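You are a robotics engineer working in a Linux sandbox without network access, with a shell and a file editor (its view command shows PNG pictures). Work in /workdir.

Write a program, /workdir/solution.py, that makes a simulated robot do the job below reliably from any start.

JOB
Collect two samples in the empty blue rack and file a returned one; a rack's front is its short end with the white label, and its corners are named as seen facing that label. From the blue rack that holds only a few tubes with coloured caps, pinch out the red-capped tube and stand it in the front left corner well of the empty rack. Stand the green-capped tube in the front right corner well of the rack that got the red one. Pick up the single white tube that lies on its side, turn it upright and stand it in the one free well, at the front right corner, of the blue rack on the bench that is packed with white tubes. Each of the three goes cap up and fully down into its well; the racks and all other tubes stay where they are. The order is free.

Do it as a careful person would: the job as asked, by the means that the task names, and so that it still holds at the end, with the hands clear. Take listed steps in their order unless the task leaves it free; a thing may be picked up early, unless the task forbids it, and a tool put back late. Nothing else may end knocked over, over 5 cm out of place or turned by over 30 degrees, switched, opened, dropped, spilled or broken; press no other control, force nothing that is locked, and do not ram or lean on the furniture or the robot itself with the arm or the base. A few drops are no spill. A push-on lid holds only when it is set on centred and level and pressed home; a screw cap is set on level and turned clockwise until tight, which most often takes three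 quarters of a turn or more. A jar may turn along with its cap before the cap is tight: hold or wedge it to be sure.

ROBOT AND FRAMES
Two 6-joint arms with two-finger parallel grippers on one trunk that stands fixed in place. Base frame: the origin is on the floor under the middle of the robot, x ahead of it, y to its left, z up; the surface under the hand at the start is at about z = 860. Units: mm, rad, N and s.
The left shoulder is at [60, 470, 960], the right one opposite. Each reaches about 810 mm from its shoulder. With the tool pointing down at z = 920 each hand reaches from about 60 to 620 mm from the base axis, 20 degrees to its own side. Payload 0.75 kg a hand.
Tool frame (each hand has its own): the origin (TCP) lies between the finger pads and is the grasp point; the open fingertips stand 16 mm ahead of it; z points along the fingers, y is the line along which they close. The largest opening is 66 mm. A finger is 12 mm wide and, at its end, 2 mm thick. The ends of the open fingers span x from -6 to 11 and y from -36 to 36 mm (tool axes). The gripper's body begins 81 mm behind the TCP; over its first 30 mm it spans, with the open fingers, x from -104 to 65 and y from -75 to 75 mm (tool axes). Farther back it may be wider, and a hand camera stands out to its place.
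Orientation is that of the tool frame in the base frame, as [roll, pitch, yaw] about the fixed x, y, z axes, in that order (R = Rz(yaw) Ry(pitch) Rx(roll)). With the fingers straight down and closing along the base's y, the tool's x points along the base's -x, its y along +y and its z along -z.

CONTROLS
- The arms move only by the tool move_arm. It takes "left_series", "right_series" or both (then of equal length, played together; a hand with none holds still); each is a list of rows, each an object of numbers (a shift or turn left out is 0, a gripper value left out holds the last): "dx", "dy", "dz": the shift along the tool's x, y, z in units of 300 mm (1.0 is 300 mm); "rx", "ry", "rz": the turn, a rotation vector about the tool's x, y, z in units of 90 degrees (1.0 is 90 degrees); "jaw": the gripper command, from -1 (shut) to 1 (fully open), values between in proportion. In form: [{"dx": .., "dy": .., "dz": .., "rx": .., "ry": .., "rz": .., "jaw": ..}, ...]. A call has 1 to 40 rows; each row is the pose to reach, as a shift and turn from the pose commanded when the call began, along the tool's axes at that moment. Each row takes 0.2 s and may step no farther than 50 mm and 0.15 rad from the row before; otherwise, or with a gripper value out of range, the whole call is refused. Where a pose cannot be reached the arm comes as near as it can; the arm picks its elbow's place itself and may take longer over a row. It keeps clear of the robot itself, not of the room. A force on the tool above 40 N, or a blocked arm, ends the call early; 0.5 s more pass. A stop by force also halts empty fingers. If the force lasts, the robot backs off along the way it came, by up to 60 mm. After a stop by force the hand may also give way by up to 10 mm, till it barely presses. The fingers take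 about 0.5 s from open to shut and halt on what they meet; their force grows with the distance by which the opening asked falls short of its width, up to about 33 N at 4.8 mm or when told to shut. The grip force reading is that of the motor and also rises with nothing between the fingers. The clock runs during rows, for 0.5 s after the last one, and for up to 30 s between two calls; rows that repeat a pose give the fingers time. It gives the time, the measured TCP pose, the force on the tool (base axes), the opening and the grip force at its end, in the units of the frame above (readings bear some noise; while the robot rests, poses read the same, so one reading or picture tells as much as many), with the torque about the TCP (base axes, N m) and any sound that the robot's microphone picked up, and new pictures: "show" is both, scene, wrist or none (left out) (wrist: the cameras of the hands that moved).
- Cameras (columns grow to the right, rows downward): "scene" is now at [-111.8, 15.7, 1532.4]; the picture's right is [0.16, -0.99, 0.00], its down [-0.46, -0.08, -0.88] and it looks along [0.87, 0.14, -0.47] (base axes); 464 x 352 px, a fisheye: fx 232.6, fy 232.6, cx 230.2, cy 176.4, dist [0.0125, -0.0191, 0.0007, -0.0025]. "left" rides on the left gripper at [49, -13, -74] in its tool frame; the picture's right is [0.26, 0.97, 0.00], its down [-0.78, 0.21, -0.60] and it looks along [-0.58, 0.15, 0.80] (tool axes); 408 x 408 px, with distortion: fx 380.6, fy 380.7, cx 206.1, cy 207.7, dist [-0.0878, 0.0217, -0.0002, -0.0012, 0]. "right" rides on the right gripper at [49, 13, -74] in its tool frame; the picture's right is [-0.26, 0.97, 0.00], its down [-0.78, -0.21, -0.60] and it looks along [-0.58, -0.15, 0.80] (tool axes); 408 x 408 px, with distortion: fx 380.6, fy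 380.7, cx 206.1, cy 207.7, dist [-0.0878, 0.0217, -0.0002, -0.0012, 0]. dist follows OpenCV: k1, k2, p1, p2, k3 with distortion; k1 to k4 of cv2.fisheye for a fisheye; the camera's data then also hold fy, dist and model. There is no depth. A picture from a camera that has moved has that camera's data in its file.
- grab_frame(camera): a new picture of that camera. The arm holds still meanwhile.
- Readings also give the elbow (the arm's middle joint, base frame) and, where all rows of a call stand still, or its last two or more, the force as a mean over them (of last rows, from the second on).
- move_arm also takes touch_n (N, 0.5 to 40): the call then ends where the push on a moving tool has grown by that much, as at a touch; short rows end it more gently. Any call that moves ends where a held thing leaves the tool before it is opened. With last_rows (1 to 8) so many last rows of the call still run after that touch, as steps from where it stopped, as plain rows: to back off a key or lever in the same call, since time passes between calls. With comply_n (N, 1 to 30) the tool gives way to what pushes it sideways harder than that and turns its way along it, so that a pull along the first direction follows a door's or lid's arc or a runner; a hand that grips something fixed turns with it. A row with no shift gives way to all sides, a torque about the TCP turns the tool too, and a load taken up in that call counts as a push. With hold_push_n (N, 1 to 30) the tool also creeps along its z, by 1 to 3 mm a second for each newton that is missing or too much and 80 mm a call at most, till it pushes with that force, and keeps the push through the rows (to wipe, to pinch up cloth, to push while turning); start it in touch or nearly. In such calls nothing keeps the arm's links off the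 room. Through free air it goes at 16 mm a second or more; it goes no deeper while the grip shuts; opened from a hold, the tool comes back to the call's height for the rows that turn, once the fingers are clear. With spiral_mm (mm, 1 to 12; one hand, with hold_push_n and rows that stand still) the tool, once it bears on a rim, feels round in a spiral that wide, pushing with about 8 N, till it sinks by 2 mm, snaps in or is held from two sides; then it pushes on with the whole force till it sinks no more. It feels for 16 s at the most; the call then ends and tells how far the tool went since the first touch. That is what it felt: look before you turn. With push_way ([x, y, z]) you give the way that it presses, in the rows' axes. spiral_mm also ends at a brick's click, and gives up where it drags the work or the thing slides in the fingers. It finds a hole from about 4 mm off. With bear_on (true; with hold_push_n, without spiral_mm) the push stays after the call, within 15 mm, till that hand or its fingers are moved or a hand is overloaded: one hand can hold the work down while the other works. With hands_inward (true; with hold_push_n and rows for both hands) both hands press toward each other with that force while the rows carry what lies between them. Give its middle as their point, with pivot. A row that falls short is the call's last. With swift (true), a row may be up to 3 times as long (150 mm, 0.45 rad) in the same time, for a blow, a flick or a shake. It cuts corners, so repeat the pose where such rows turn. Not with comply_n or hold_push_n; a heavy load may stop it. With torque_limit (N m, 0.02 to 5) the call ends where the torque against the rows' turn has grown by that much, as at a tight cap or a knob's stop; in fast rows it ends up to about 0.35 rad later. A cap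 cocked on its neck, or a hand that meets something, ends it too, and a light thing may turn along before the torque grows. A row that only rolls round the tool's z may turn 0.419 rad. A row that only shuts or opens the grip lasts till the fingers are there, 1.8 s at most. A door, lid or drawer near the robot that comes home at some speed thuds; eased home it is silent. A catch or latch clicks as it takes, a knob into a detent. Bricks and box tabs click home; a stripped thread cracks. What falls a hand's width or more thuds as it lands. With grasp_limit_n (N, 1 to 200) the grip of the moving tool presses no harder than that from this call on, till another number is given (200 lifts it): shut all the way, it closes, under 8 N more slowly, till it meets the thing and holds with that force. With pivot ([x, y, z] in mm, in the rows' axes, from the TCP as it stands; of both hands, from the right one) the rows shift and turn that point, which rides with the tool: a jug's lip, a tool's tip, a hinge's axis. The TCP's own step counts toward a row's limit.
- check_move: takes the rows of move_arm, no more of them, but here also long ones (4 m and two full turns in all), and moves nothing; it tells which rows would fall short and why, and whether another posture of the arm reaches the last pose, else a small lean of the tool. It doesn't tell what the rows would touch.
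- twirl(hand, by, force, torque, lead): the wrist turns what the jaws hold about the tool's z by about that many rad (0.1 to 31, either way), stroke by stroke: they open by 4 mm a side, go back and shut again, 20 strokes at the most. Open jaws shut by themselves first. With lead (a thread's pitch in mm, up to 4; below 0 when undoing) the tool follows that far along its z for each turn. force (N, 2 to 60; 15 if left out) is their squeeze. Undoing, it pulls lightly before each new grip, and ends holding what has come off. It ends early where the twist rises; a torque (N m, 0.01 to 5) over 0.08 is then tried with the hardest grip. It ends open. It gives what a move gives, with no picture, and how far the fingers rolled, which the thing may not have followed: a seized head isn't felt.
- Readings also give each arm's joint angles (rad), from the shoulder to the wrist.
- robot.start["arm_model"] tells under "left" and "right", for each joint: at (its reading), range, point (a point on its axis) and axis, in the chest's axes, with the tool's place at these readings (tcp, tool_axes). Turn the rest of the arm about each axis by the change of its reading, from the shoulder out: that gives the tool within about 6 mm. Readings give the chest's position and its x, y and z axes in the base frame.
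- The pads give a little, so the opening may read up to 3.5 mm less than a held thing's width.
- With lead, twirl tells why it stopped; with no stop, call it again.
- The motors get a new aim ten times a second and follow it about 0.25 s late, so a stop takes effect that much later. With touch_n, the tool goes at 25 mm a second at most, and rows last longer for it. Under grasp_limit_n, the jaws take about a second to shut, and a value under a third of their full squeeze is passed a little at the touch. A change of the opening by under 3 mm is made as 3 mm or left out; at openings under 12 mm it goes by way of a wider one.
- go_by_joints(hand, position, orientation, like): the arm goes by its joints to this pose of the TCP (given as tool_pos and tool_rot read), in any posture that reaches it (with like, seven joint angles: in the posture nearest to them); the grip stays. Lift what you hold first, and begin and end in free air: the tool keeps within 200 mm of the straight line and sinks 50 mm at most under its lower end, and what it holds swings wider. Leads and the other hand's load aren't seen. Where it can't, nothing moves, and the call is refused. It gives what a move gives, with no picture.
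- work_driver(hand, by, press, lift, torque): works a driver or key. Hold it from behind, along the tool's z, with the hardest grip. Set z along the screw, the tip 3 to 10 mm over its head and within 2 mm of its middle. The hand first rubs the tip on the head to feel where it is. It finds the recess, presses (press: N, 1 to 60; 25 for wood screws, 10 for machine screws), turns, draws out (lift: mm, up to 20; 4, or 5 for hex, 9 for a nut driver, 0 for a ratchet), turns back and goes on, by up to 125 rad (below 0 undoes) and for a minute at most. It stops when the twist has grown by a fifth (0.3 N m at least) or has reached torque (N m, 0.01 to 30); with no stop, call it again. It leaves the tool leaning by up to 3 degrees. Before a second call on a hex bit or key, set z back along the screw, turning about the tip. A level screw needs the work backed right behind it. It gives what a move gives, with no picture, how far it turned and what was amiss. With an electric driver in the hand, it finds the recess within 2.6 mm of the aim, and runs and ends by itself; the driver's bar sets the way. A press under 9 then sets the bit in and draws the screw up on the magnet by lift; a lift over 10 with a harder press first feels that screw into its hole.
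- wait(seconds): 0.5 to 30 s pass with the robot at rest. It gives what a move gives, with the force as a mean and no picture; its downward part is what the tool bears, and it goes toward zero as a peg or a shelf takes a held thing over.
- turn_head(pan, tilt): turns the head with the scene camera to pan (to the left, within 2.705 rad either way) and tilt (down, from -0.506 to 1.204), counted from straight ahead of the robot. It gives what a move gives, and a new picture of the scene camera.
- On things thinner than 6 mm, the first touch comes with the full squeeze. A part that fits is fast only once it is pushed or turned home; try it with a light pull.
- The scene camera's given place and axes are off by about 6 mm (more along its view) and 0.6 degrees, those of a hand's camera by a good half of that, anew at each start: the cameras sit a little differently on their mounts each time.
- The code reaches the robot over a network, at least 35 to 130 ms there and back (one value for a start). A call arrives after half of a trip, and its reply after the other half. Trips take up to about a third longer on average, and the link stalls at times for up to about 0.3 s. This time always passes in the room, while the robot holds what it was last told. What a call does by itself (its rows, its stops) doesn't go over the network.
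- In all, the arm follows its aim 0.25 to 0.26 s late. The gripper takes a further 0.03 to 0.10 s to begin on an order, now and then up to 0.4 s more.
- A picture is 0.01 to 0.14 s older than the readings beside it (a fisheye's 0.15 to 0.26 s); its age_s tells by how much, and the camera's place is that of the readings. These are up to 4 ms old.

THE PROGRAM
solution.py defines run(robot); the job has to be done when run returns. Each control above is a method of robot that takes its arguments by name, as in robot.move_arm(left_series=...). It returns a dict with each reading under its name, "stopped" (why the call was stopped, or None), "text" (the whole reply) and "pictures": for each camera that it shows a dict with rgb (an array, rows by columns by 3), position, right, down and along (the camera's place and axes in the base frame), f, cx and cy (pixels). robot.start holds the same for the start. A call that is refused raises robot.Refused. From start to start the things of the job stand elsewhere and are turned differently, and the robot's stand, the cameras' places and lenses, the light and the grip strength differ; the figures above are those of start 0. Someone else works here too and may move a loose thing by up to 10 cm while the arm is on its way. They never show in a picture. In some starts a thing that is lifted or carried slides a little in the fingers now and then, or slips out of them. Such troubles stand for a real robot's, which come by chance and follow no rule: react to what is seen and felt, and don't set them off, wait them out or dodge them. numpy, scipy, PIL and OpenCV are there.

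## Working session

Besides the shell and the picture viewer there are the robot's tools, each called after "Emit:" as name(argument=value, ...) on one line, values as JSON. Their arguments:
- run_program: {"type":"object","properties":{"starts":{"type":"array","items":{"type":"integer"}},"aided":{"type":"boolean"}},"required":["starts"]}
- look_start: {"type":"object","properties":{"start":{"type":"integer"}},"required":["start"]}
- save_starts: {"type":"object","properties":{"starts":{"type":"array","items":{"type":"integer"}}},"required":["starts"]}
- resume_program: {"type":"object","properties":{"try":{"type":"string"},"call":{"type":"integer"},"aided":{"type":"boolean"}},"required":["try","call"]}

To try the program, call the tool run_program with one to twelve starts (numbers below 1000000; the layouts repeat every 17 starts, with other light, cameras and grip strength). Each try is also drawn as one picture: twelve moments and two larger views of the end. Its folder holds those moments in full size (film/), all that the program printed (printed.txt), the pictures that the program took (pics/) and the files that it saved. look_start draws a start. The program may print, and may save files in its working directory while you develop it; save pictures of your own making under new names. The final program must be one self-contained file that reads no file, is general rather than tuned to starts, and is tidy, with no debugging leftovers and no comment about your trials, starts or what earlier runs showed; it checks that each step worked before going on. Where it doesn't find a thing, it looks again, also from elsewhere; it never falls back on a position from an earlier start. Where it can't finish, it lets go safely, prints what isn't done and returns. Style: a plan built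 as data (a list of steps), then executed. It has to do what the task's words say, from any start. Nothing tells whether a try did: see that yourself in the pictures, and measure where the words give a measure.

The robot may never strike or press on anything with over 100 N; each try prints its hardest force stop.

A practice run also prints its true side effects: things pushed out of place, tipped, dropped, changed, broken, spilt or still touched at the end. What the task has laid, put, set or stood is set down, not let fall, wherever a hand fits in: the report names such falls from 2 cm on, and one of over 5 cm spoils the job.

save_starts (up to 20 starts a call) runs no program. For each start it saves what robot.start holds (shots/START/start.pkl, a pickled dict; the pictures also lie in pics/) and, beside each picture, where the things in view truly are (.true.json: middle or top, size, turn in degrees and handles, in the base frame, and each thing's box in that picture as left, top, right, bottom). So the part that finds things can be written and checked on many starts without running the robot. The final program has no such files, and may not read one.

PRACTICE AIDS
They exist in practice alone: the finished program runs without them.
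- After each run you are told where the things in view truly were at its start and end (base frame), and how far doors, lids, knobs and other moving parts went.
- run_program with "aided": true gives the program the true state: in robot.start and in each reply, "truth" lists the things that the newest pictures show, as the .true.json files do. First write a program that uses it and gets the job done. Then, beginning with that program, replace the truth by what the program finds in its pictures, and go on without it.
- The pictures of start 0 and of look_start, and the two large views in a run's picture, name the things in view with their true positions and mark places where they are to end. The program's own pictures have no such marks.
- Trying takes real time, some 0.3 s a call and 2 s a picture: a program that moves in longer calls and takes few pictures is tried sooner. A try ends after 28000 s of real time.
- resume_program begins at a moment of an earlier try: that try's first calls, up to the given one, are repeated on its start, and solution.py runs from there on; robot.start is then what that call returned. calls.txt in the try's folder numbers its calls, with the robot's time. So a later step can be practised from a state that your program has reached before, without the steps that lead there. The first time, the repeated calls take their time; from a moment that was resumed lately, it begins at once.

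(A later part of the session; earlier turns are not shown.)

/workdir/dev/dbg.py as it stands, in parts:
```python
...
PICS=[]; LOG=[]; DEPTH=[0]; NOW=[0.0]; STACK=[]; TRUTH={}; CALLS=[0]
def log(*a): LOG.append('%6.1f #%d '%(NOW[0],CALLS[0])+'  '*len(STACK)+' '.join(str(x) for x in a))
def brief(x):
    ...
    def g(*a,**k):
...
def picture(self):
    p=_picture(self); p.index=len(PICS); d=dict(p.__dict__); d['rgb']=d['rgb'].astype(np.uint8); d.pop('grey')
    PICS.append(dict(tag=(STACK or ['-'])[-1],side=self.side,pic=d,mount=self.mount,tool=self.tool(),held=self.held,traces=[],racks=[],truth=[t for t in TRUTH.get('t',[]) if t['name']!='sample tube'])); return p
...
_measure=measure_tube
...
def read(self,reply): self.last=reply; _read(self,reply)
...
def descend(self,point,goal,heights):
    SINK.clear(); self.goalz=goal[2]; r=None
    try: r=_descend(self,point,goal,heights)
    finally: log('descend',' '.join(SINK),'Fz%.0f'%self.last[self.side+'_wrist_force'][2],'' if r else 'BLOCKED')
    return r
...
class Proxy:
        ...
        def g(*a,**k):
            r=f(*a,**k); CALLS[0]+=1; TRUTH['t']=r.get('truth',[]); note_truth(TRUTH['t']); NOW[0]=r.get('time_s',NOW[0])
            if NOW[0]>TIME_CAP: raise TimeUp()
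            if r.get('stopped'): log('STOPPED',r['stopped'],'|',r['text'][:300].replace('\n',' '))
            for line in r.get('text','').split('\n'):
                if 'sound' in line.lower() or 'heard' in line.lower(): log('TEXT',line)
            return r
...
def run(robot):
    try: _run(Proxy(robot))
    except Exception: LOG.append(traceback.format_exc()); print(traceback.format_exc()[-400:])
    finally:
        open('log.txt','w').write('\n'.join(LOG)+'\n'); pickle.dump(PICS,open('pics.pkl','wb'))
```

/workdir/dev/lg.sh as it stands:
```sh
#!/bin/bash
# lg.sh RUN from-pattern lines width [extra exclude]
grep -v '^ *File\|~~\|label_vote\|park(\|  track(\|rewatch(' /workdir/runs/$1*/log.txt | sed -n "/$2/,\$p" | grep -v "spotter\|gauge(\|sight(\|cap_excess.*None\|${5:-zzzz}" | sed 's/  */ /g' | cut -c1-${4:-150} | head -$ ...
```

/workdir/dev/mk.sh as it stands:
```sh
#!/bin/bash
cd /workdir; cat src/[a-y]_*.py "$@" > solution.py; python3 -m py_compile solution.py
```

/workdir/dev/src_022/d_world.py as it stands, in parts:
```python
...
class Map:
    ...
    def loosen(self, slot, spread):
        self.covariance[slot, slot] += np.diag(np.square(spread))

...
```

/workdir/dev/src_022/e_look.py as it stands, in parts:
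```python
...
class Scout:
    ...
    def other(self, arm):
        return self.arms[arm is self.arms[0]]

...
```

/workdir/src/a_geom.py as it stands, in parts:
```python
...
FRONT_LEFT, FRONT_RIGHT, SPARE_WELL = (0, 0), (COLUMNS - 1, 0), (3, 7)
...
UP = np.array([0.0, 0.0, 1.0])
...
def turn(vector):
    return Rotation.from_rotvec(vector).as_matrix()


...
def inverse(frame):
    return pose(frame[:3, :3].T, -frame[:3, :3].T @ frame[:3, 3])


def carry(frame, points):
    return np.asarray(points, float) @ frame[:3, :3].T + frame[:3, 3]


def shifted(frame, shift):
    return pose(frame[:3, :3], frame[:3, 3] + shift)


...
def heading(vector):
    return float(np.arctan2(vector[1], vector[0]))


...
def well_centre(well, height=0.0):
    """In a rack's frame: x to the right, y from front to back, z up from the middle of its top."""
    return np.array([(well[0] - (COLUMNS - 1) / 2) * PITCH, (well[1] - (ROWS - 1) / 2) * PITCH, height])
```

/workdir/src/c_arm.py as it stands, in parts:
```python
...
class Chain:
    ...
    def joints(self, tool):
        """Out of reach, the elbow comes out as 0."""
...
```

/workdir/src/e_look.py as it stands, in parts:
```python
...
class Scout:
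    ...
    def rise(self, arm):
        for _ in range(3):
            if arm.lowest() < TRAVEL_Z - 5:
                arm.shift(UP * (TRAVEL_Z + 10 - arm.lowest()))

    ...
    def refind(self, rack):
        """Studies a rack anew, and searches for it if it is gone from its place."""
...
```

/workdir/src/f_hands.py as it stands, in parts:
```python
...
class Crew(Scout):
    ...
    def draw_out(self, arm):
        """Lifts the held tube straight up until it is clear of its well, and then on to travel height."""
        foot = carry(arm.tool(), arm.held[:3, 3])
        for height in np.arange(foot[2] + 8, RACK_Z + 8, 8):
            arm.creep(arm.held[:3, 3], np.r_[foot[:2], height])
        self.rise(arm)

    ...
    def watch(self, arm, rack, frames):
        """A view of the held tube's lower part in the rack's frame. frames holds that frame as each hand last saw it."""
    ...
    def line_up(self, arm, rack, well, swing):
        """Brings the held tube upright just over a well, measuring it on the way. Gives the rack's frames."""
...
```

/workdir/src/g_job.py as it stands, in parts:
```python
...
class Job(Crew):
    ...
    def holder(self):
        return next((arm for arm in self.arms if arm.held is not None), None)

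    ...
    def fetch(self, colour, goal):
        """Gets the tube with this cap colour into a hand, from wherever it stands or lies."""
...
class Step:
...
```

Emit:
run_program(starts=[2,3,4,6], aided=true)

```text
start 2: the program ran to its end; ended at 362 s after 287 calls; force stops 0; side effects: none; picture: runs/023_start2/film.png
truly, at the start (base frame, mm): empty rack well a1 top [396.0, 6.0, 862.0], turned 113.0 degrees; green capped tube middle [470.0, -31.0, 881.0], turned -90.0 degrees; empty rack well h1 top [371.0, 63.0, 862.0], turned 113.0 degrees; stray tube middle [360.0, 179.0, 864.0], turned -90.0 degrees; full rack well h1 top [320.0, -201.0, 862.0], turned -90.0 degrees; sample tube middle [321.0, -139.0, 883.0], turned 135.0 degrees; sample tube middle [321.0, -148.0, 883.0], turned 90.0 degrees; sample tube middle [330.0, -138.0, 883.0], turned 180.0 degrees; sample tube middle [320.0, -157.0, 883.0], turned 0.0 degrees; sample tube middle [329.0, -148.0, 883.0], turned 45.0 degrees; sample tube middle [338.0, -138.0, 883.0], turned -90.0 degrees; sample tube middle [321.0, -166.0, 883.0], turned 135.0 degrees; sample tube middle [329.0, -157.0, 883.0], turned 45.0 degrees; sample tube middle [338.0, -147.0, 883.0], turned -45.0 degrees; sample tube middle [330.0, -166.0, 883.0], turned 135.0 degrees; sample tube middle [320.0, -175.0, 883.0], turned 0.0 degrees
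truly, at the end (base frame, mm): red capped tube middle [396.0, 5.0, 881.0], turned -135.0 degrees; empty rack well a1 top [396.0, 5.0, 862.0], turned 113.0 degrees; green capped tube middle [372.0, 63.0, 881.0], turned -72.0 degrees; empty rack well h1 top [372.0, 63.0, 862.0], turned 113.0 degrees; full rack well h1 top [319.0, -203.0, 862.0], turned -90.0 degrees; sample tube middle [391.0, -203.0, 883.0], turned 0.0 degrees; sample tube middle [400.0, -202.0, 883.0], turned 90.0 degrees; sample tube middle [382.0, -194.0, 883.0], turned 135.0 degrees; sample tube middle [409.0, -202.0, 883.0], turned -135.0 degrees; sample tube middle [391.0, -194.0, 883.0], turned 90.0 degrees; sample tube middle [418.0, -202.0, 883.0], turned -45.0 degrees; sample tube middle [400.0, -193.0, 883.0], turned 45.0 degrees; sample tube middle [409.0, -193.0, 883.0], turned -45.0 degrees; sample tube middle [382.0, -185.0, 883.0], turned 45.0 degrees; sample tube middle [391.0, -185.0, 883.0], turned -135.0 degrees; sample tube middle [418.0, -193.0, 883.0], turned -180.0 degrees
truly, parts that move: scan key slides from 0 (shut) to 2 (open) mm: -0 at the start, -0 to -0 on the way, -0 at the end; clear key slides from 0 (shut) to 2 (open) mm: -0 at the start, -0 to -0 on the way, -0 at the end; scanner hood turns from 0 (shut) to 100 (open) degrees: -0 at the start, -0 to -0 on the way, -0 at the end; covers drawer slides from 0 (shut) to 380 (open) mm: 0 at the start, 0 to 0 on the way, 0 at the end; picker guard slides from 0 (shut) to 300 (open) mm: 0 at the start, 0 to 0 on the way, 0 at the end
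The red tube: the tube landed on the well's rim.
The red tube: the tube landed on the well's rim.
The red tube: the tube has slid in the fingers.
All three tubes stand in their wells.

start 3: the program ran to its end; ended at 485 s after 415 calls; force stops 0; side effects: none; picture: runs/023_start3/film.png
truly, at the start (base frame, mm): red capped tube middle [520.0, 32.0, 881.0], turned -90.0 degrees; empty rack well a1 top [431.0, -47.0, 862.0], turned 72.0 degrees; green capped tube middle [520.0, -31.0, 881.0], turned -90.0 degrees; empty rack well h1 top [450.0, 13.0, 862.0], turned 72.0 degrees; stray tube middle [410.0, 179.0, 864.0], turned -90.0 degrees; full rack well h1 top [370.0, -201.0, 862.0], turned -90.0 degrees; sample tube middle [371.0, -139.0, 883.0], turned 135.0 degrees; sample tube middle [371.0, -148.0, 883.0], turned 90.0 degrees; sample tube middle [370.0, -157.0, 883.0], turned 0.0 degrees; sample tube middle [371.0, -166.0, 883.0], turned 135.0 degrees; sample tube middle [370.0, -175.0, 883.0], turned 0.0 degrees; sample tube middle [380.0, -138.0, 883.0], turned 180.0 degrees; sample tube middle [379.0, -148.0, 883.0], turned 45.0 degrees; sample tube middle [379.0, -157.0, 883.0], turned 45.0 degrees; sample tube middle [371.0, -183.0, 883.0], turned 180.0 degrees; sample tube middle [380.0, -166.0, 883.0], turned 135.0 degrees
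truly, at the end (base frame, mm): red capped tube middle [426.0, -54.0, 881.0], turned -109.0 degrees; empty rack well a1 top [426.0, -54.0, 862.0], turned 71.0 degrees; green capped tube middle [446.0, 6.0, 881.0], turned -72.0 degrees; empty rack well h1 top [447.0, 5.0, 862.0], turned 71.0 degrees; full rack well h1 top [370.0, -201.0, 862.0], turned -90.0 degrees; full rack middle [420.0, -170.0, 872.0], turned -90.0 degrees; sample tube middle [415.0, -157.0, 883.0], turned -135.0 degrees; sample tube middle [388.0, -147.0, 883.0], turned -45.0 degrees; sample tube middle [424.0, -157.0, 883.0], turned 180.0 degrees; sample tube middle [451.0, -166.0, 883.0], turned -135.0 degrees; sample tube middle [433.0, -157.0, 883.0], turned 180.0 degrees; sample tube middle [469.0, -175.0, 883.0], turned -90.0 degrees; sample tube middle [415.0, -147.0, 883.0], turned -90.0 degrees; sample tube middle [442.0, -157.0, 883.0], turned -90.0 degrees; sample tube middle [460.0, -166.0, 883.0], turned -45.0 degrees; sample tube middle [388.0, -138.0, 883.0], turned -90.0 degrees
truly, parts that move: clear key slides from 0 (shut) to 2 (open) mm: -0 at the start, -0 to -0 on the way, -0 at the end; scanner hood turns from 0 (shut) to 100 (open) degrees: -0 at the start, -0 to -0 on the way, -0 at the end; covers drawer slides from 0 (shut) to 380 (open) mm: 0 at the start, 0 to 0 on the way, 0 at the end; scan key slides from 0 (shut) to 2 (open) mm: -0 at the start, -0 to -0 on the way, -0 at the end
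The red tube: it does not stand in its well.
The green tube: the tube landed on the well's rim.
The green tube: the tube was not seen clearly in the fingers.
The green tube: the tube landed on the well's rim.
The red tube: the tube landed on the well's rim.
The red tube: the tube landed on the well's rim.
All three tubes stand in their wells.

start 4: the program ran to its end; ended at 700 s after 490 calls; force stops 0; side effects: vial red is still touched; vial red/cap is still touched; picture: runs/023_start4/film.png
truly, at the start (base frame, mm): red capped tube middle [470.0, -19.0, 881.0], turned -90.0 degrees; empty rack well a1 top [396.0, -63.0, 862.0], turned 114.0 degrees; empty rack well h1 top [371.0, -5.0, 862.0], turned 114.0 degrees; stray tube middle [360.0, 129.0, 864.0], turned -90.0 degrees; full rack well h1 top [320.0, -252.0, 862.0], turned -90.0 degrees; sample tube middle [365.0, -207.0, 883.0], turned -135.0 degrees; sample tube middle [374.0, -207.0, 883.0], turned 180.0 degrees; sample tube middle [365.0, -216.0, 883.0], turned 90.0 degrees; sample tube middle [374.0, -216.0, 883.0], turned -135.0 degrees; sample tube middle [365.0, -198.0, 883.0], turned -90.0 degrees; sample tube middle [356.0, -207.0, 883.0], turned -45.0 degrees; sample tube middle [374.0, -198.0, 883.0], turned -45.0 degrees; sample tube middle [356.0, -216.0, 883.0], turned -135.0 degrees; sample tube middle [356.0, -198.0, 883.0], turned -90.0 degrees; sample tube middle [383.0, -207.0, 883.0], turned 180.0 degrees; sample tube middle [365.0, -225.0, 883.0], turned -45.0 degrees
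truly, at the end (base frame, mm): red capped tube middle [395.0, -70.0, 905.0], turned 161.0 degrees; empty rack well a1 top [393.0, -68.0, 862.0], turned 112.0 degrees; green capped tube middle [471.0, -82.0, 881.0], turned -90.0 degrees; empty rack well h1 top [370.0, -9.0, 862.0], turned 112.0 degrees; stray tube middle [360.0, 129.0, 864.0], turned -90.0 degrees; full rack well h1 top [320.0, -252.0, 862.0], turned -90.0 degrees; tube cap middle [395.0, -70.0, 926.0], turned 165.0 degrees; tube cap middle [471.0, -82.0, 902.0], turned -90.0 degrees; tube cap middle [471.0, -55.0, 902.0], turned -90.0 degrees; empty tube rack middle [336.0, -57.0, 872.0], turned 112.0 degrees; yellow capped tube middle [471.0, -55.0, 881.0], turned -90.0 degrees; sample tube middle [392.0, -189.0, 883.0], turned -135.0 degrees; sample tube middle [401.0, -189.0, 883.0], turned -90.0 degrees; sample tube middle [383.0, -189.0, 883.0], turned 0.0 degrees; sample tube middle [410.0, -189.0, 883.0], turned 0.0 degrees; sample tube middle [374.0, -189.0, 883.0], turned 135.0 degrees
truly, parts that move: scan key slides from 0 (shut) to 2 (open) mm: -0 at the start, -0 to -0 on the way, -0 at the end; scanner hood turns from 0 (shut) to 100 (open) degrees: -0 at the start, -0 to -0 on the way, -0 at the end; clear key slides from 0 (shut) to 2 (open) mm: -0 at the start, -0 to -0 on the way, -0 at the end; covers drawer slides from 0 (shut) to 380 (open) mm: 0 at the start, 0 to 0 on the way, 0 at the end; picker guard slides from 0 (shut) to 300 (open) mm: 0 at the start, 0 to 0 on the way, 0 at the end; spare racks drawer slides from 0 (shut) to 380 (open) mm: 0 at the start, 0 to 0 on the way, 0 at the end
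The red tube: the rack has been moved.
The red tube: the rack has been moved.
The red tube: the rack has been moved.
The red tube: the rack has been moved.
The red tube: the rack has been moved.
The red tube: the rack has been moved.
The red tube: the tube landed on the well's rim.
The red tube: the tube landed on the well's rim.
The red tube: the tube landed on the well's rim.
The red tube: the tube landed on the well's rim.
The red tube: the rack has been moved.
The red tube: the rack has been moved.
The red tube: the tube landed on the well's rim.
The red tube: the tube landed on the well's rim.
^^^^^^^^^^^^^^^^^^^^^^^^^^^^^^^^^^^^^^
  File "solution.py", line 938, in shift
    arrived = self.play([shifted(self.command, part * shift) for part in parts])
  File "solution.py", line 886, in play
    reply = self.robot.move_arm(**{f"{self.side}_series": rows})
  File "solution.py", line 1829, in g
    if NOW[0]>TIME_CAP: raise TimeUp()
                        ^^^^^^^^^^^^^^
<run_path>.TimeUp

start 6: the program ran to its end; ended at 704 s after 571 calls; force stops 0; side effects: vial green is still touched; vial green/cap is still touched; picture: runs/023_start6/film.png
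truly, at the start (base frame, mm): red capped tube middle [470.0, 82.0, 881.0], turned -90.0 degrees; empty rack well a1 top [390.0, 15.0, 862.0], turned 108.0 degrees; green capped tube middle [470.0, 19.0, 881.0], turned -90.0 degrees; empty rack well h1 top [371.0, 75.0, 862.0], turned 108.0 degrees; stray tube middle [360.0, 229.0, 864.0], turned -90.0 degrees; full rack well h1 top [320.0, -151.0, 862.0], turned -90.0 degrees; sample tube middle [330.0, -134.0, 883.0], turned 135.0 degrees; sample tube middle [339.0, -133.0, 883.0], turned 180.0 degrees; sample tube middle [330.0, -125.0, 883.0], turned 135.0 degrees; sample tube middle [338.0, -124.0, 883.0], turned -90.0 degrees; sample tube middle [330.0, -142.0, 883.0], turned 180.0 degrees; sample tube middle [321.0, -133.0, 883.0], turned 180.0 degrees; sample tube middle [338.0, -142.0, 883.0], turned -45.0 degrees; sample tube middle [320.0, -125.0, 883.0], turned 0.0 degrees; sample tube middle [348.0, -133.0, 883.0], turned -90.0 degrees; sample tube middle [320.0, -143.0, 883.0], turned 0.0 degrees
truly, at the end (base frame, mm): red capped tube middle [349.0, 195.0, 864.0], turned 73.0 degrees; empty rack well a1 top [388.0, 17.0, 862.0], turned 108.0 degrees; green capped tube middle [371.0, 96.0, 946.0], turned -142.0 degrees; empty rack well h1 top [369.0, 77.0, 862.0], turned 108.0 degrees; stray tube middle [360.0, 229.0, 864.0], turned -90.0 degrees; full rack well h1 top [320.0, -151.0, 862.0], turned -90.0 degrees; tube cap middle [371.0, 96.0, 967.0], turned -142.0 degrees; empty tube rack middle [331.0, 32.0, 872.0], turned 108.0 degrees; tube cap middle [470.0, 43.0, 902.0], turned -89.0 degrees; tube cap middle [369.0, 188.0, 864.0], turned 73.0 degrees; yellow capped tube middle [470.0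, 43.0, 881.0], turned -89.0 degrees; sample tube middle [321.0, -89.0, 883.0], turned 135.0 degrees; sample tube middle [330.0, -88.0, 883.0], turned 180.0 degrees; tube cap middle [514.0, 80.0, 902.0], turned -89.0 degrees; orange capped tube middle [514.0, 80.0, 881.0], turned -89.0 degrees; order rack middle [520.0, 49.0, 872.0], turned -89.0 degrees
truly, parts that move: clear key slides from 0 (shut) to 2 (open) mm: -0 at the start, -0 to -0 on the way, -0 at the end; scanner hood turns from 0 (shut) to 100 (open) degrees: -0 at the start, -0 to -0 on the way, -0 at the end; covers drawer slides from 0 (shut) to 380 (open) mm: 0 at the start, 0 to 0 on the way, 0 at the end; picker guard slides from 0 (shut) to 300 (open) mm: 0 at the start, 0 to 0 on the way, 0 at the end; scan key slides from 0 (shut) to 2 (open) mm: -0 at the start, -0 to -0 on the way, -0 at the end
The red tube: the tube landed on the well's rim.
The red tube: the tube landed on the well's rim.
The red tube: the tube landed on the well's rim.
The red tube: the tube landed on the well's rim.
The red tube: the tube landed on the well's rim.
The red tube: the tube landed on the well's rim.
The red tube: the tube landed on the well's rim.
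The red tube: the tube landed on the well's rim.
The red tube: the tube landed on the well's rim.
The red tube: the tube landed on the well's rim.
The red tube: the tube landed on the well's rim.
The red tube: the tube has slid in the fingers.
The red tube: the tube landed on the well's rim.
The red tube: the tube landed on the well's rim.
The red tube: the tube landed on the well's rim.
The red tube: the tube landed on the well's rim.
The green tube: the rack has been moved.
d=self.reading[:3,3]-self.command[:3,3]
  File "solution.py", line 932, in sweep
    return self.play(commands, opening)
           ~~~~~~~~~^^^^^^^^^^^^^^^^^^^
  File "solution.py", line 886, in play
    reply = self.robot.move_arm(**{f"{self.side}_series": rows})
  File "solution.py", line 1829, in g
    if NOW[0]>TIME_CAP: raise TimeUp()
                        ^^^^^^^^^^^^^^
<run_path>.TimeUp
```

```bash
cd /workdir; dev/lg.sh 023_start6 'pick_standing' 75 190
```

```text
 70.0 #43 pick_standing(,red,rack2,(0,0),(rack0,(0,0)))
 83.2 #50 descend 19:0.7,1.8,-0.1 13:0.4,0.4,0.2 Fz6 
 87.5 #55 descend 7:0.5,0.3,-0.1 2:0.8,0.5,-0.4 -4:0.1,0.7,0.2 -9:0.8,0.6,0.5 Fz7 
 89.0 #56 grip 7.0 33.6 P([17.1 0. 46.4] z[-0.38 -0. -0.92]) joints [-0.78 0.72 1.16 0.08 0.88 -0.06]
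 89.0 #57 TRUTH red capped tube [470. 82. 881.] -> [470. 82. 888.]
 90.4 #57 creep z869.7 [-0.7 0.8 -1.3] F [-15. 14. -4.]
 91.9 #58 creep z877.7 [ 0.8 -0.2 -0.8] F [-11. 10. -5.]
 93.3 #59 creep z885.7 [-0.1 0.1 -0.5] F [-7. 9. -7.]
 95.0 #60 deliver(,red,(rack0,(0,0)),0)
 95.0 #60 insert(,left,rack0,(0,0),0)
 100.9 #65 measure (pic22,pic23) q [1. 0.91] foot [ 1.5 0.6 -0.3] cap [ 1.2 -0.1 -0.3]
 100.9 #65 gauge -> P([15.8 0.6 47.3] z[-0.38 -0.02 -0.93])
 110.5 #72 descend 34:0.2,0.3,-0.1 28:0.1,-0.0,0.2 23:0.8,1.2,0.3 17:0.0,0.8,-0.5 12:0.1,-0.3,-0.8 Fz6 
 110.5 #74 measure (pic24,pic25) q [0.97 0.86] foot [ 0.3 0.6 -0.2] cap [-0.1 0.2 -0.2]
 110.5 #74 gauge -> P([15.6 0.6 47.6] z[-0.37 -0.01 -0.93])
 115.5 #79 descend 8:0.8,-0.1,-0.2 5:1.2,0.1,1.0 2:0.9,0.2,0.2 -2:2.0,0.1,2.2 -2:2.9,-0.2,2.0 Fz12 BLOCKED
 115.5 #79 insert RAISED Trouble("the tube landed on the well's rim")
 115.5 #79 deliver RAISED Trouble("the tube landed on the well's rim")
 118.5 #81 deliver(,red,(rack0,(0,0)),0.40)
 118.5 #81 insert(,left,rack0,(0,0),0.40)
 121.8 #86 track_rack S(pic28 n72 m0.0) [-0.5 -1.2 0. -1.1 -0.4 1.6]
 121.8 #86 measure (pic27,pic28) q [0.91 0.91] foot [0.4 0.6 0.1] cap [-0.4 -0.1 0. ]
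 121.8 #86 gauge -> P([15.3 0.6 47.6] z[-0.35 -0.02 -0.94])
 131.4 #93 descend 34:-0.1,0.2,1.3 28:1.4,0.5,0.7 23:-0.3,0.6,-1.5 17:0.7,-0.3,1.6 12:-0.2,-0.4,0.1 Fz7 
 131.4 #95 measure (pic29,pic30) q [0.97 0.77] foot [-0. 0.6 -0.2] cap [ 0.9 0. -0.2]
 131.4 #95 gauge -> P([15.4 0.6 47.8] z[-0.37 -0.01 -0.93])
 136.4 #100 descend 8:1.3,-0.2,-0.4 5:1.4,0.4,-0.3 2:0.5,0.3,-0.7 -2:1.2,0.3,2.0 -2:3.2,-0.2,2.0 Fz13 BLOCKED
 136.4 #100 insert RAISED Trouble("the tube landed on the well's rim")
 136.4 #100 deliver RAISED Trouble("the tube landed on the well's rim")
 139.3 #102 deliver(,red,(rack0,(0,0)),-0.40)
 139.3 #102 insert(,left,rack0,(0,0),-0.40)
 143.1 #107 measure (pic32,pic33) q [1. 0.91] foot [-0.4 0.6 0.4] cap [-0. -0.1 0.4]
 143.1 #107 gauge -> P([15.7 0.6 47.2] z[-0.38 -0.02 -0.92])
 152.8 #114 descend 34:0.5,0.1,0.1 28:0.8,0.2,0.9 23:-0.0,0.2,-0.1 17:0.3,0.4,-0.2 12:-0.2,-0.0,-0.3 Fz7 
 152.8 #116 measure (pic34,pic35) q [0.91 0.69] foot [ 0.2 0.9 -1.5] cap [-0.1 0.2 -1.5]
 152.8 #116 gauge -> P([16. 0.9 48.7] z[-0.37 -0.02 -0.93])
 158.8 #122 descend 8:1.1,0.6,-0.3 5:1.4,1.2,0.2 2:0.5,1.0,0.0 -2:0.8,0.8,1.3 -6:3.5,0.2,4.7 -6:5.5,-0.4,4.5 Fz17 BLOCKED
 158.8 #122 insert RAISED Trouble("the tube landed on the well's rim")
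 158.8 #122 deliver RAISED Trouble("the tube landed on the well's rim")
 162.1 #124 deliver(,red,(rack0,(0,0)),0)
 162.1 #124 insert(,left,rack0,(0,0),0)
 165.2 #129 measure (pic37,pic38) q [1. 1.] foot [-0.2 0.6 1. ] cap [ 0.3 -0. 1. ]
 165.2 #129 gauge -> P([15.7 0.6 47.3] z[-0.38 -0.02 -0.92])
 175.0 #136 descend 34:0.3,0.4,-0.3 28:0.8,0.4,0.7 23:-0.5,-0.1,-1.2 17:0.2,-0.2,0.5 12:0.4,-0.1,-0.0 Fz6 
 175.0 #138 measure (pic39,pic40) q [0.94 0.86] foot [-0.3 0.8 -0.4] cap [-0.4 0.3 -0.4]
 175.0 #138 gauge -> P([16.1 0.8 47.5] z[-0.38 -0.01 -0.92])
 179.9 #143 descend 8:1.2,0.5,-0.6 5:1.4,0.7,1.2 2:0.2,-0.2,-0.9 -2:0.5,-0.1,2.0 -2:1.7,-0.3,1.9 Fz12 BLOCKED
 179.9 #143 insert RAISED Trouble("the tube landed on the well's rim")
 179.9 #143 deliver RAISED Trouble("the tube landed on the well's rim")
 182.8 #145 deliver(,red,(rack0,(0,0)),0.40)
 182.8 #145 insert(,left,rack0,(0,0),0.40)
 185.9 #150 track_rack S(pic43 n75 m0.0) [-0.2 -1.4 0.1 -1.2 0. 1.7]
 185.9 #150 measure (pic42,pic43) q [0.86 0.91] foot [-0.3 0.5 0.2] cap [-0.2 -0.1 0.1]
 185.9 #150 gauge -> P([16.2 0.5 47.2] z[-0.38 -0.01 -0.92])
 195.5 #157 descend 34:0.3,0.3,0.4 28:0.4,0.4,0.6 23:0.3,0.5,-0.6 17:0.8,0.3,1.2 12:0.2,0.1,-0.2 Fz8 
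 195.5 #159 measure (pic44,pic45) q [0.97 0.69] foot [ 0.3 0.4 -0.1] cap [ 0.6 0. -0.1]
 195.5 #159 gauge -> P([16. 0.4 47.4] z[-0.39 -0.01 -0.92])
 202.8 #166 descend 8:1.3,-0.2,-1.2 5:1.7,-0.2,0.8 2:1.2,-0.1,0.2 -2:2.0,-0.3,2.0 -2:3.4,-0.4,1.7 -6:4.2,-0.8,5.3 -6:4.8,-0.9,5.3 Fz19 BLOCKED
 202.8 #166 insert RAISED Trouble("the tube landed on the well's rim")
 202.8 #166 deliver RAISED Trouble("the tube landed on the well's rim")
 206.0 #168 deliver(,red,(rack0,(0,0)),-0.40)
 206.0 #168 insert(,left,rack0,(0,0),-0.40)
 209.5 #173 measure (pic47,pic48) q [1. 0.8] foot [0. 0.5 0.2] cap [-0.1 0. 0.2]
 209.5 #173 gauge -> P([15.9 0.5 47.1] z[-0.39 -0.01 -0.92])
 219.0 #180 descend 34:-0.1,0.1,0.1 28:0.9,0.3,0.9 23:0.1,0.5,0.2 17:0.6,0.7,-0.0 12:-0.1,-0.7,-0.7 Fz8 
 219.0 #182 measure (pic49,pic50) q [0.91 0.63] foot [0. 0.6 0.1] cap [-0.2 -0.1 0.1]
 219.0 #182 gauge -> P([15.9 0.6 47.1] z[-0.38 -0.02 -0.92])
 226.2 #189 descend 8:0.7,-0.4,-0.1 5:0.5,0.4,-0.2 2:1.1,-0.5,-0.1 -2:2.1,-0.7,2.2 -2:3.7,-1.0,1.7 -6:4.8,-1.1,5.2 -6:5.1,-0.7,5.2 Fz15 BLOCKED
 226.2 #189 insert RAISED Trouble("the tube landed on the well's rim")
 226.2 #189 deliver RAISED Trouble("the tube landed on the well's rim")
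 226.2 #190 TRUTH empty rack well h1 [371. 75. 862.] -> [368. 77. 862.]
 229.3 #191 lay_down(,left)
 237.7 #198 TRUTH red capped tube [342. 177. 886.] -> [342. 178. 880.]
 239.6 #199 descend 23:0.1,0.2,0.2 17:0.5,0.3,-0.6 12:0.7,0.2,0.6 8:0.5,0.2,0.4 4:0.4,0.2,-0.6 1:0.1,0.3,0.4 Fz6 
 239.6 #200 TRUTH red capped tube [342. 178. 880.] -> [343. 178. 864.]
```

```bash
cd /workdir && grep -h 'descend.* -2:\|descend.*:.* 2:.*BLOCKED' runs/023*/log.txt | grep -v ' -4:' | sed 's/  */ /g' | cut -c1-170
```

```text
 109.5 #79 descend 8:0.2,0.5,0.8 5:-0.1,0.2,-0.5 2:0.1,-0.1,0.8 -2:1.7,-1.3,2.7 -2:3.0,-1.8,2.8 Fz13 BLOCKED
 128.2 #100 descend 8:0.1,-0.9,1.1 5:1.1,0.1,-0.5 2:0.3,0.5,-0.4 -2:2.4,-1.3,2.9 -2:2.8,-1.7,2.8 Fz13 BLOCKED
 167.4 #138 descend 8:0.0,-0.2,0.5 5:0.2,-0.3,0.7 2:-0.8,-0.6,0.2 -2:-0.4,-0.5,-0.5 -6:-0.2,-0.3,0.3 Fz6 
 222.4 #184 descend 8:0.6,0.2,1.5 5:-0.1,-0.0,-1.5 2:-0.2,0.1,0.5 -2:1.0,0.1,0.7 -6:-0.4,0.3,-1.2 Fz6 
 343.4 #273 descend 17:1.5,0.7,0.0 12:1.6,-1.6,0.5 8:0.2,-1.6,-0.5 5:-0.0,-1.0,-0.2 2:0.3,0.0,0.1 -2:0.9,0.2,0.8 -6:0.5,-0.2,-0.1 Fz7 
 107.2 #85 descend 8:-0.2,0.5,-0.7 5:0.3,-0.2,0.1 2:0.6,-0.4,1.0 -2:-0.5,-0.1,-0.7 -6:-0.4,-0.2,-0.1 Fz7 
 209.8 #168 descend 8:0.5,0.2,-1.0 5:0.0,-0.1,-0.1 2:-0.0,0.1,0.7 -2:1.3,0.7,2.6 -2:2.7,1.3,2.5 Fz11 BLOCKED
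 235.1 #196 descend 8:-0.9,-0.1,-1.7 5:0.4,-0.0,1.0 2:0.0,-0.0,0.6 -2:1.7,0.2,2.2 -2:2.7,0.6,1.8 -6:4.0,1.1,5.0 -6:4.6,0.9,5.1 Fz15 BLOCKED
 254.7 #217 descend 8:-0.7,0.2,-2.2 5:-0.0,-0.2,0.3 2:1.5,-0.1,1.2 -2:1.8,-0.1,0.5 -6:0.2,0.3,-1.7 Fz6 
 358.9 #295 descend 17:-0.3,-0.6,0.0 12:-0.1,-0.5,-0.7 8:0.5,-0.3,0.3 5:0.1,-0.4,0.1 2:0.6,-0.6,0.4 -2:0.7,-0.6,-0.4 -6:0.3,-0.7,-0.8 Fz7 
 416.6 #348 descend 8:-0.1,-0.1,0.3 5:0.7,-0.3,1.5 2:-1.1,-0.5,-0.8 -2:0.5,-0.4,3.5 -2:1.1,-1.0,2.1 Fz7 BLOCKED
 437.6 #372 descend 8:0.3,0.1,2.8 8:1.0,-0.1,1.0 5:-0.5,-0.1,-0.9 2:-0.9,-0.1,0.5 -2:1.4,-0.2,4.6 -2:1.3,-0.5,2.0 Fz8 BLOCKED
 460.3 #398 descend 8:-0.8,0.1,-0.5 5:0.8,0.1,2.1 5:0.5,0.1,-0.8 2:-0.1,0.1,0.9 -2:-0.3,0.0,1.3 -6:1.0,-0.2,3.5 -6:0.4,-0.0,-0.2 Fz5 
 430.3 #279 descend 8:0.0,0.7,1.4 5:0.4,0.5,2.8 5:0.1,-0.3,-0.0 2:0.6,-0.6,1.6 -2:1.6,0.6,3.4 -2:3.3,2.3,2.9 Fz14 BLOCKED
 449.5 #300 descend 8:-0.1,1.3,1.3 5:0.0,-0.2,-0.7 2:0.3,-0.3,1.0 -2:1.8,1.2,3.3 -2:2.3,1.7,3.1 Fz16 BLOCKED
 468.9 #321 descend 8:0.4,-0.0,0.7 5:-0.2,0.2,-0.1 2:0.0,0.1,-0.2 -2:1.1,1.0,3.4 -2:3.0,3.3,2.8 Fz16 BLOCKED
 488.2 #342 descend 8:0.2,-0.5,1.2 5:0.9,-0.5,-0.4 2:-0.3,0.4,-0.8 -2:0.7,1.0,3.3 -2:1.4,1.3,3.2 Fz12 BLOCKED
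 662.3 #450 descend 8:0.7,2.2,1.7 5:-0.4,0.5,-0.1 2:-0.0,0.6,-0.2 -2:1.8,2.0,3.5 -2:3.1,3.7,3.0 Fz16 BLOCKED
 682.3 #471 descend 8:-0.8,1.0,1.2 5:0.0,-0.1,0.7 2:0.8,-0.4,-0.4 -2:2.5,1.4,3.4 -2:2.8,1.5,3.3 Fz15 BLOCKED
 115.5 #79 descend 8:0.8,-0.1,-0.2 5:1.2,0.1,1.0 2:0.9,0.2,0.2 -2:2.0,0.1,2.2 -2:2.9,-0.2,2.0 Fz12 BLOCKED
 136.4 #100 descend 8:1.3,-0.2,-0.4 5:1.4,0.4,-0.3 2:0.5,0.3,-0.7 -2:1.2,0.3,2.0 -2:3.2,-0.2,2.0 Fz13 BLOCKED
 158.8 #122 descend 8:1.1,0.6,-0.3 5:1.4,1.2,0.2 2:0.5,1.0,0.0 -2:0.8,0.8,1.3 -6:3.5,0.2,4.7 -6:5.5,-0.4,4.5 Fz17 BLOCKED
 179.9 #143 descend 8:1.2,0.5,-0.6 5:1.4,0.7,1.2 2:0.2,-0.2,-0.9 -2:0.5,-0.1,2.0 -2:1.7,-0.3,1.9 Fz12 BLOCKED
 202.8 #166 descend 8:1.3,-0.2,-1.2 5:1.7,-0.2,0.8 2:1.2,-0.1,0.2 -2:2.0,-0.3,2.0 -2:3.4,-0.4,1.7 -6:4.2,-0.8,5.3 -6:4.8,-0.9,5.3 Fz19 BLOCKED
 226.2 #189 descend 8:0.7,-0.4,-0.1 5:0.5,0.4,-0.2 2:1.1,-0.5,-0.1 -2:2.1,-0.7,2.2 -2:3.7,-1.0,1.7 -6:4.8,-1.1,5.2 -6:5.1,-0.7,5.2 Fz15 BLOCKED
 340.6 #272 descend 8:-1.1,0.5,-1.9 5:-1.1,0.5,0.8 2:-0.2,-0.2,1.2 -2:1.4,-0.2,3.1 -2:3.5,0.5,2.9 Fz12 BLOCKED
 361.7 #293 descend 8:-0.7,-0.2,-1.2 5:-0.5,0.2,0.4 2:0.1,0.6,0.6 -2:1.4,0.8,3.1 -2:2.7,1.4,2.9 Fz12 BLOCKED
 382.5 #314 descend 8:0.3,0.5,1.1 5:-0.8,1.0,0.3 2:-1.1,0.2,-0.8 -2:0.3,0.1,3.0 -2:1.1,0.6,3.0 Fz10 BLOCKED
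 403.0 #335 descend 8:-1.3,0.6,0.3 5:-0.6,1.0,0.6 2:-0.8,1.1,-0.8 -2:0.6,1.0,2.9 -2:1.5,1.4,2.7 Fz9 BLOCKED
 423.4 #356 descend 8:1.0,0.6,0.2 5:-1.1,1.1,-0.7 2:-0.7,0.6,-1.0 -2:0.9,0.4,3.3 -2:2.2,1.1,2.9 Fz11 BLOCKED
 549.1 #449 descend 8:-0.0,-0.1,-0.5 5:0.8,-0.4,1.0 2:0.1,-0.2,-1.2 -2:0.9,-0.5,1.9 -2:1.6,-0.5,1.8 Fz11 BLOCKED
 569.5 #470 descend 8:1.0,-0.3,-0.6 5:0.7,-0.3,-0.2 2:0.3,-0.3,0.2 -2:2.1,-0.8,2.5 -2:2.2,-0.8,2.4 Fz11 BLOCKED
 590.0 #491 descend 8:0.7,-0.7,-0.3 5:0.8,-0.3,-0.0 2:1.0,0.2,-0.3 -2:1.6,-0.2,2.1 -2:3.2,-0.8,2.1 Fz13 BLOCKED
 610.6 #512 descend 8:0.4,-0.2,0.2 5:1.1,0.2,0.6 2:0.4,0.1,0.3 -2:1.4,-0.4,2.3 -2:2.9,-1.0,1.9 Fz14 BLOCKED
```

```bash
cd /workdir && cat > dev/e13.py <<'E'

# ===== experiment: what happens on the rim
TIME_CAP=420
def probe(job,arm,rack,well,frames,tag):
    STACK.append('gauge')
    try:
        views=[job.watch(each,rack,frames) for each in (arm.other,arm)]
    except Trouble as t: log('PROBE',tag,t); STACK.pop(); return
    tool=inverse(frames[arm])@arm.tool(); g=tool@arm.held
    if g[2,3]<-3: views=[replace(v,span=(0,28)) for v in views]
    tube,q=_measure(views,g,35,(2,0.5,2,0.025,0.1,0.01)); STACK.pop()
    ax=frames[arm][:3,:3].T@turn(UP*arm.joints[0])
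    for v,qq in zip(views,q): PICS[v.picture.index]['traces'].append(dict(camera=v.camera,guess=g,tube=tube,span=v.span,slack=v.slack,args=(),quality=qq))
    T={t['name']:t for t in TRUTH['t']}
    tr=''
    if 'red capped tube' in T and 'empty rack well a1' in T: tr=(np.array(T['red capped tube']['centre'])-T['empty rack well a1']['top']-UP*42)@turn(UP*arm.joints[0])
    log('PROBE',tag,brief(views),'q',np.round(q,2).tolist(),'seen',(tube[:3,3]-well_centre(well))@ax,'axis',tube[:3,2]@ax*100,'held',(g[:3,3]-well_centre(well))@ax,'true',tr,'yaw %.0f'%np.degrees(heading(ax[:,0])))
def experiment(job):
    rack,well=job.racks['empty'],FRONT_LEFT; rng=np.random.default_rng(int(abs(job.arms[0].reading[0,3])*10))
    job.fetch('red',(rack,well)); arm=job.holder()
    for k in range(30):
        try:
            job.rise(arm)
            frames=job.line_up(arm,rack,well,(0,0.4,-0.4)[k%3])
            foot,mouth=arm.held[:3,3],carry(frames[arm],well_centre(well))
            job.map.loosen(rack.slot,[1.5,1.5,0.03])
            arm.descend(foot,mouth,(8,5,2))
            probe(job,arm,rack,well,frames,'above')
            ok=arm.descend(foot,mouth,(-2.5,)) and arm.descend(foot,mouth,(-4.5,))
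            probe(job,arm,rack,well,frames,'in' if ok else 'rim')
            if not ok:
                before=arm.reading.copy()
                r=arm.robot.move_arm(**{arm.side+'_series':[{}]*3},hold_push_n=6,spiral_mm=3,push_way=(arm.command[:3,:3].T@-UP).tolist())
                log('SPIRAL',r['text'].split('time_s')[0].replace('\n',' ')[:400]); arm.read(r); arm.other.read(r)
                log('after',(carry(arm.tool(),foot)-mouth)@turn(UP*arm.joints[0]),'F',r[arm.side+'_wrist_force'])
                arm.command=shifted(arm.command,arm.reading[:3,3]-before[:3,3])
                probe(job,arm,rack,well,frames,'spiral')
                job.draw_out(arm)
                r=arm.robot.go_by_joints(hand=arm.side,position=(arm.reading[:3,3]+UP*15).tolist(),orientation=Rotation.from_matrix(arm.reading[:3,:3]).as_euler('xyz').tolist())
                arm.command=shifted(arm.reading,UP*15); arm.read(r); log('resync',arm.reading[:3,3]-arm.command[:3,3])
            else: job.draw_out(arm)
        except Slipped: return
        except Trouble as t:
            log('TROUBLE',t); job.rise(arm)
            if t.rack: job.refind(t.rack)
PLAN=PLAN[:2]+[Step('x',experiment)]
E
sed -i 's/    except Exception: LOG.append/    except TimeUp: print("TIME CAP")\n    except Exception: LOG.append/' dev/dbg.py; dev/mk.sh dev/dbg.py dev/e13.py; dev/lg.sh 023_start4 'deliver(' 34 170
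```

```text
 109.1 #68 deliver(,red,(rack0,(0,0)),0)
 109.1 #68 insert(,right,rack0,(0,0),0)
 122.2 #74 track_rack S(pic26 n65 m0.0) [ 2.5 2.2 0.5 2.1 -3. 0.5]
 122.2 #74 gauge RAISED Trouble('the rack has been moved')
 122.2 #74 insert RAISED Trouble('the rack has been moved')
 122.2 #74 deliver RAISED Trouble('the rack has been moved')
 122.2 #74 refind(,rack0)
 122.2 #74 study(,rack0)
 139.2 #83 study -> True
 139.2 #83 deliver(,red,(rack0,(0,0)),0.40)
 139.2 #83 insert(,right,rack0,(0,0),0.40)
 147.9 #88 track_rack S(pic33 n63 m0.0) [ 3. 1.8 1. 3.9 -1.8 -0.7]
 147.9 #88 measure (pic32,pic33) q [0.94 0.94] foot [0.1 0.1 1.2] cap [ 0.9 -0. 1.2]
 147.9 #88 gauge -> P([19.2 0.1 43.5] z[-0.51 -0. -0.86])
 157.1 #95 descend 34:0.9,0.5,-1.6 28:-0.3,-0.3,0.8 23:-0.5,-0.1,-0.6 17:-0.6,-0.1,0.6 12:0.2,-0.1,-0.0 Fz7 
 157.1 #97 gauge RAISED Trouble('the rack has been moved')
 157.1 #97 insert RAISED Trouble('the rack has been moved')
 157.1 #97 deliver RAISED Trouble('the rack has been moved')
 159.8 #99 refind(,rack0)
 159.8 #99 study(,rack0)
 175.9 #108 study -> True
 175.9 #108 deliver(,red,(rack0,(0,0)),-0.40)
 175.9 #108 insert(,right,rack0,(0,0),-0.40)
 183.8 #113 track_rack S(pic42 n62 m0.0) [ 3. 1.9 1.1 4.1 -1.3 -0.6]
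 183.8 #113 measure (pic41,pic42) q [0.97 0.8 ] foot [-0.4 -0.2 -0.6] cap [-0.1 -0. -0.6]
 183.8 #113 gauge -> P([19.9 -0.2 43.8] z[-0.52 0. -0.85])
 192.8 #120 descend 34:1.3,-0.3,-0.1 28:-0.4,-0.2,-1.3 23:0.5,-0.3,1.0 17:0.1,-0.4,0.3 12:-0.1,-0.2,-0.0 Fz7 
 192.8 #122 gauge RAISED Trouble('the rack has been moved')
 192.8 #122 insert RAISED Trouble('the rack has been moved')
 192.8 #122 deliver RAISED Trouble('the rack has been moved')
 195.6 #124 refind(,rack0)
 195.6 #124 study(,rack0)
 211.1 #133 study -> True
 211.1 #133 deliver(,red,(rack0,(0,0)),0)
```

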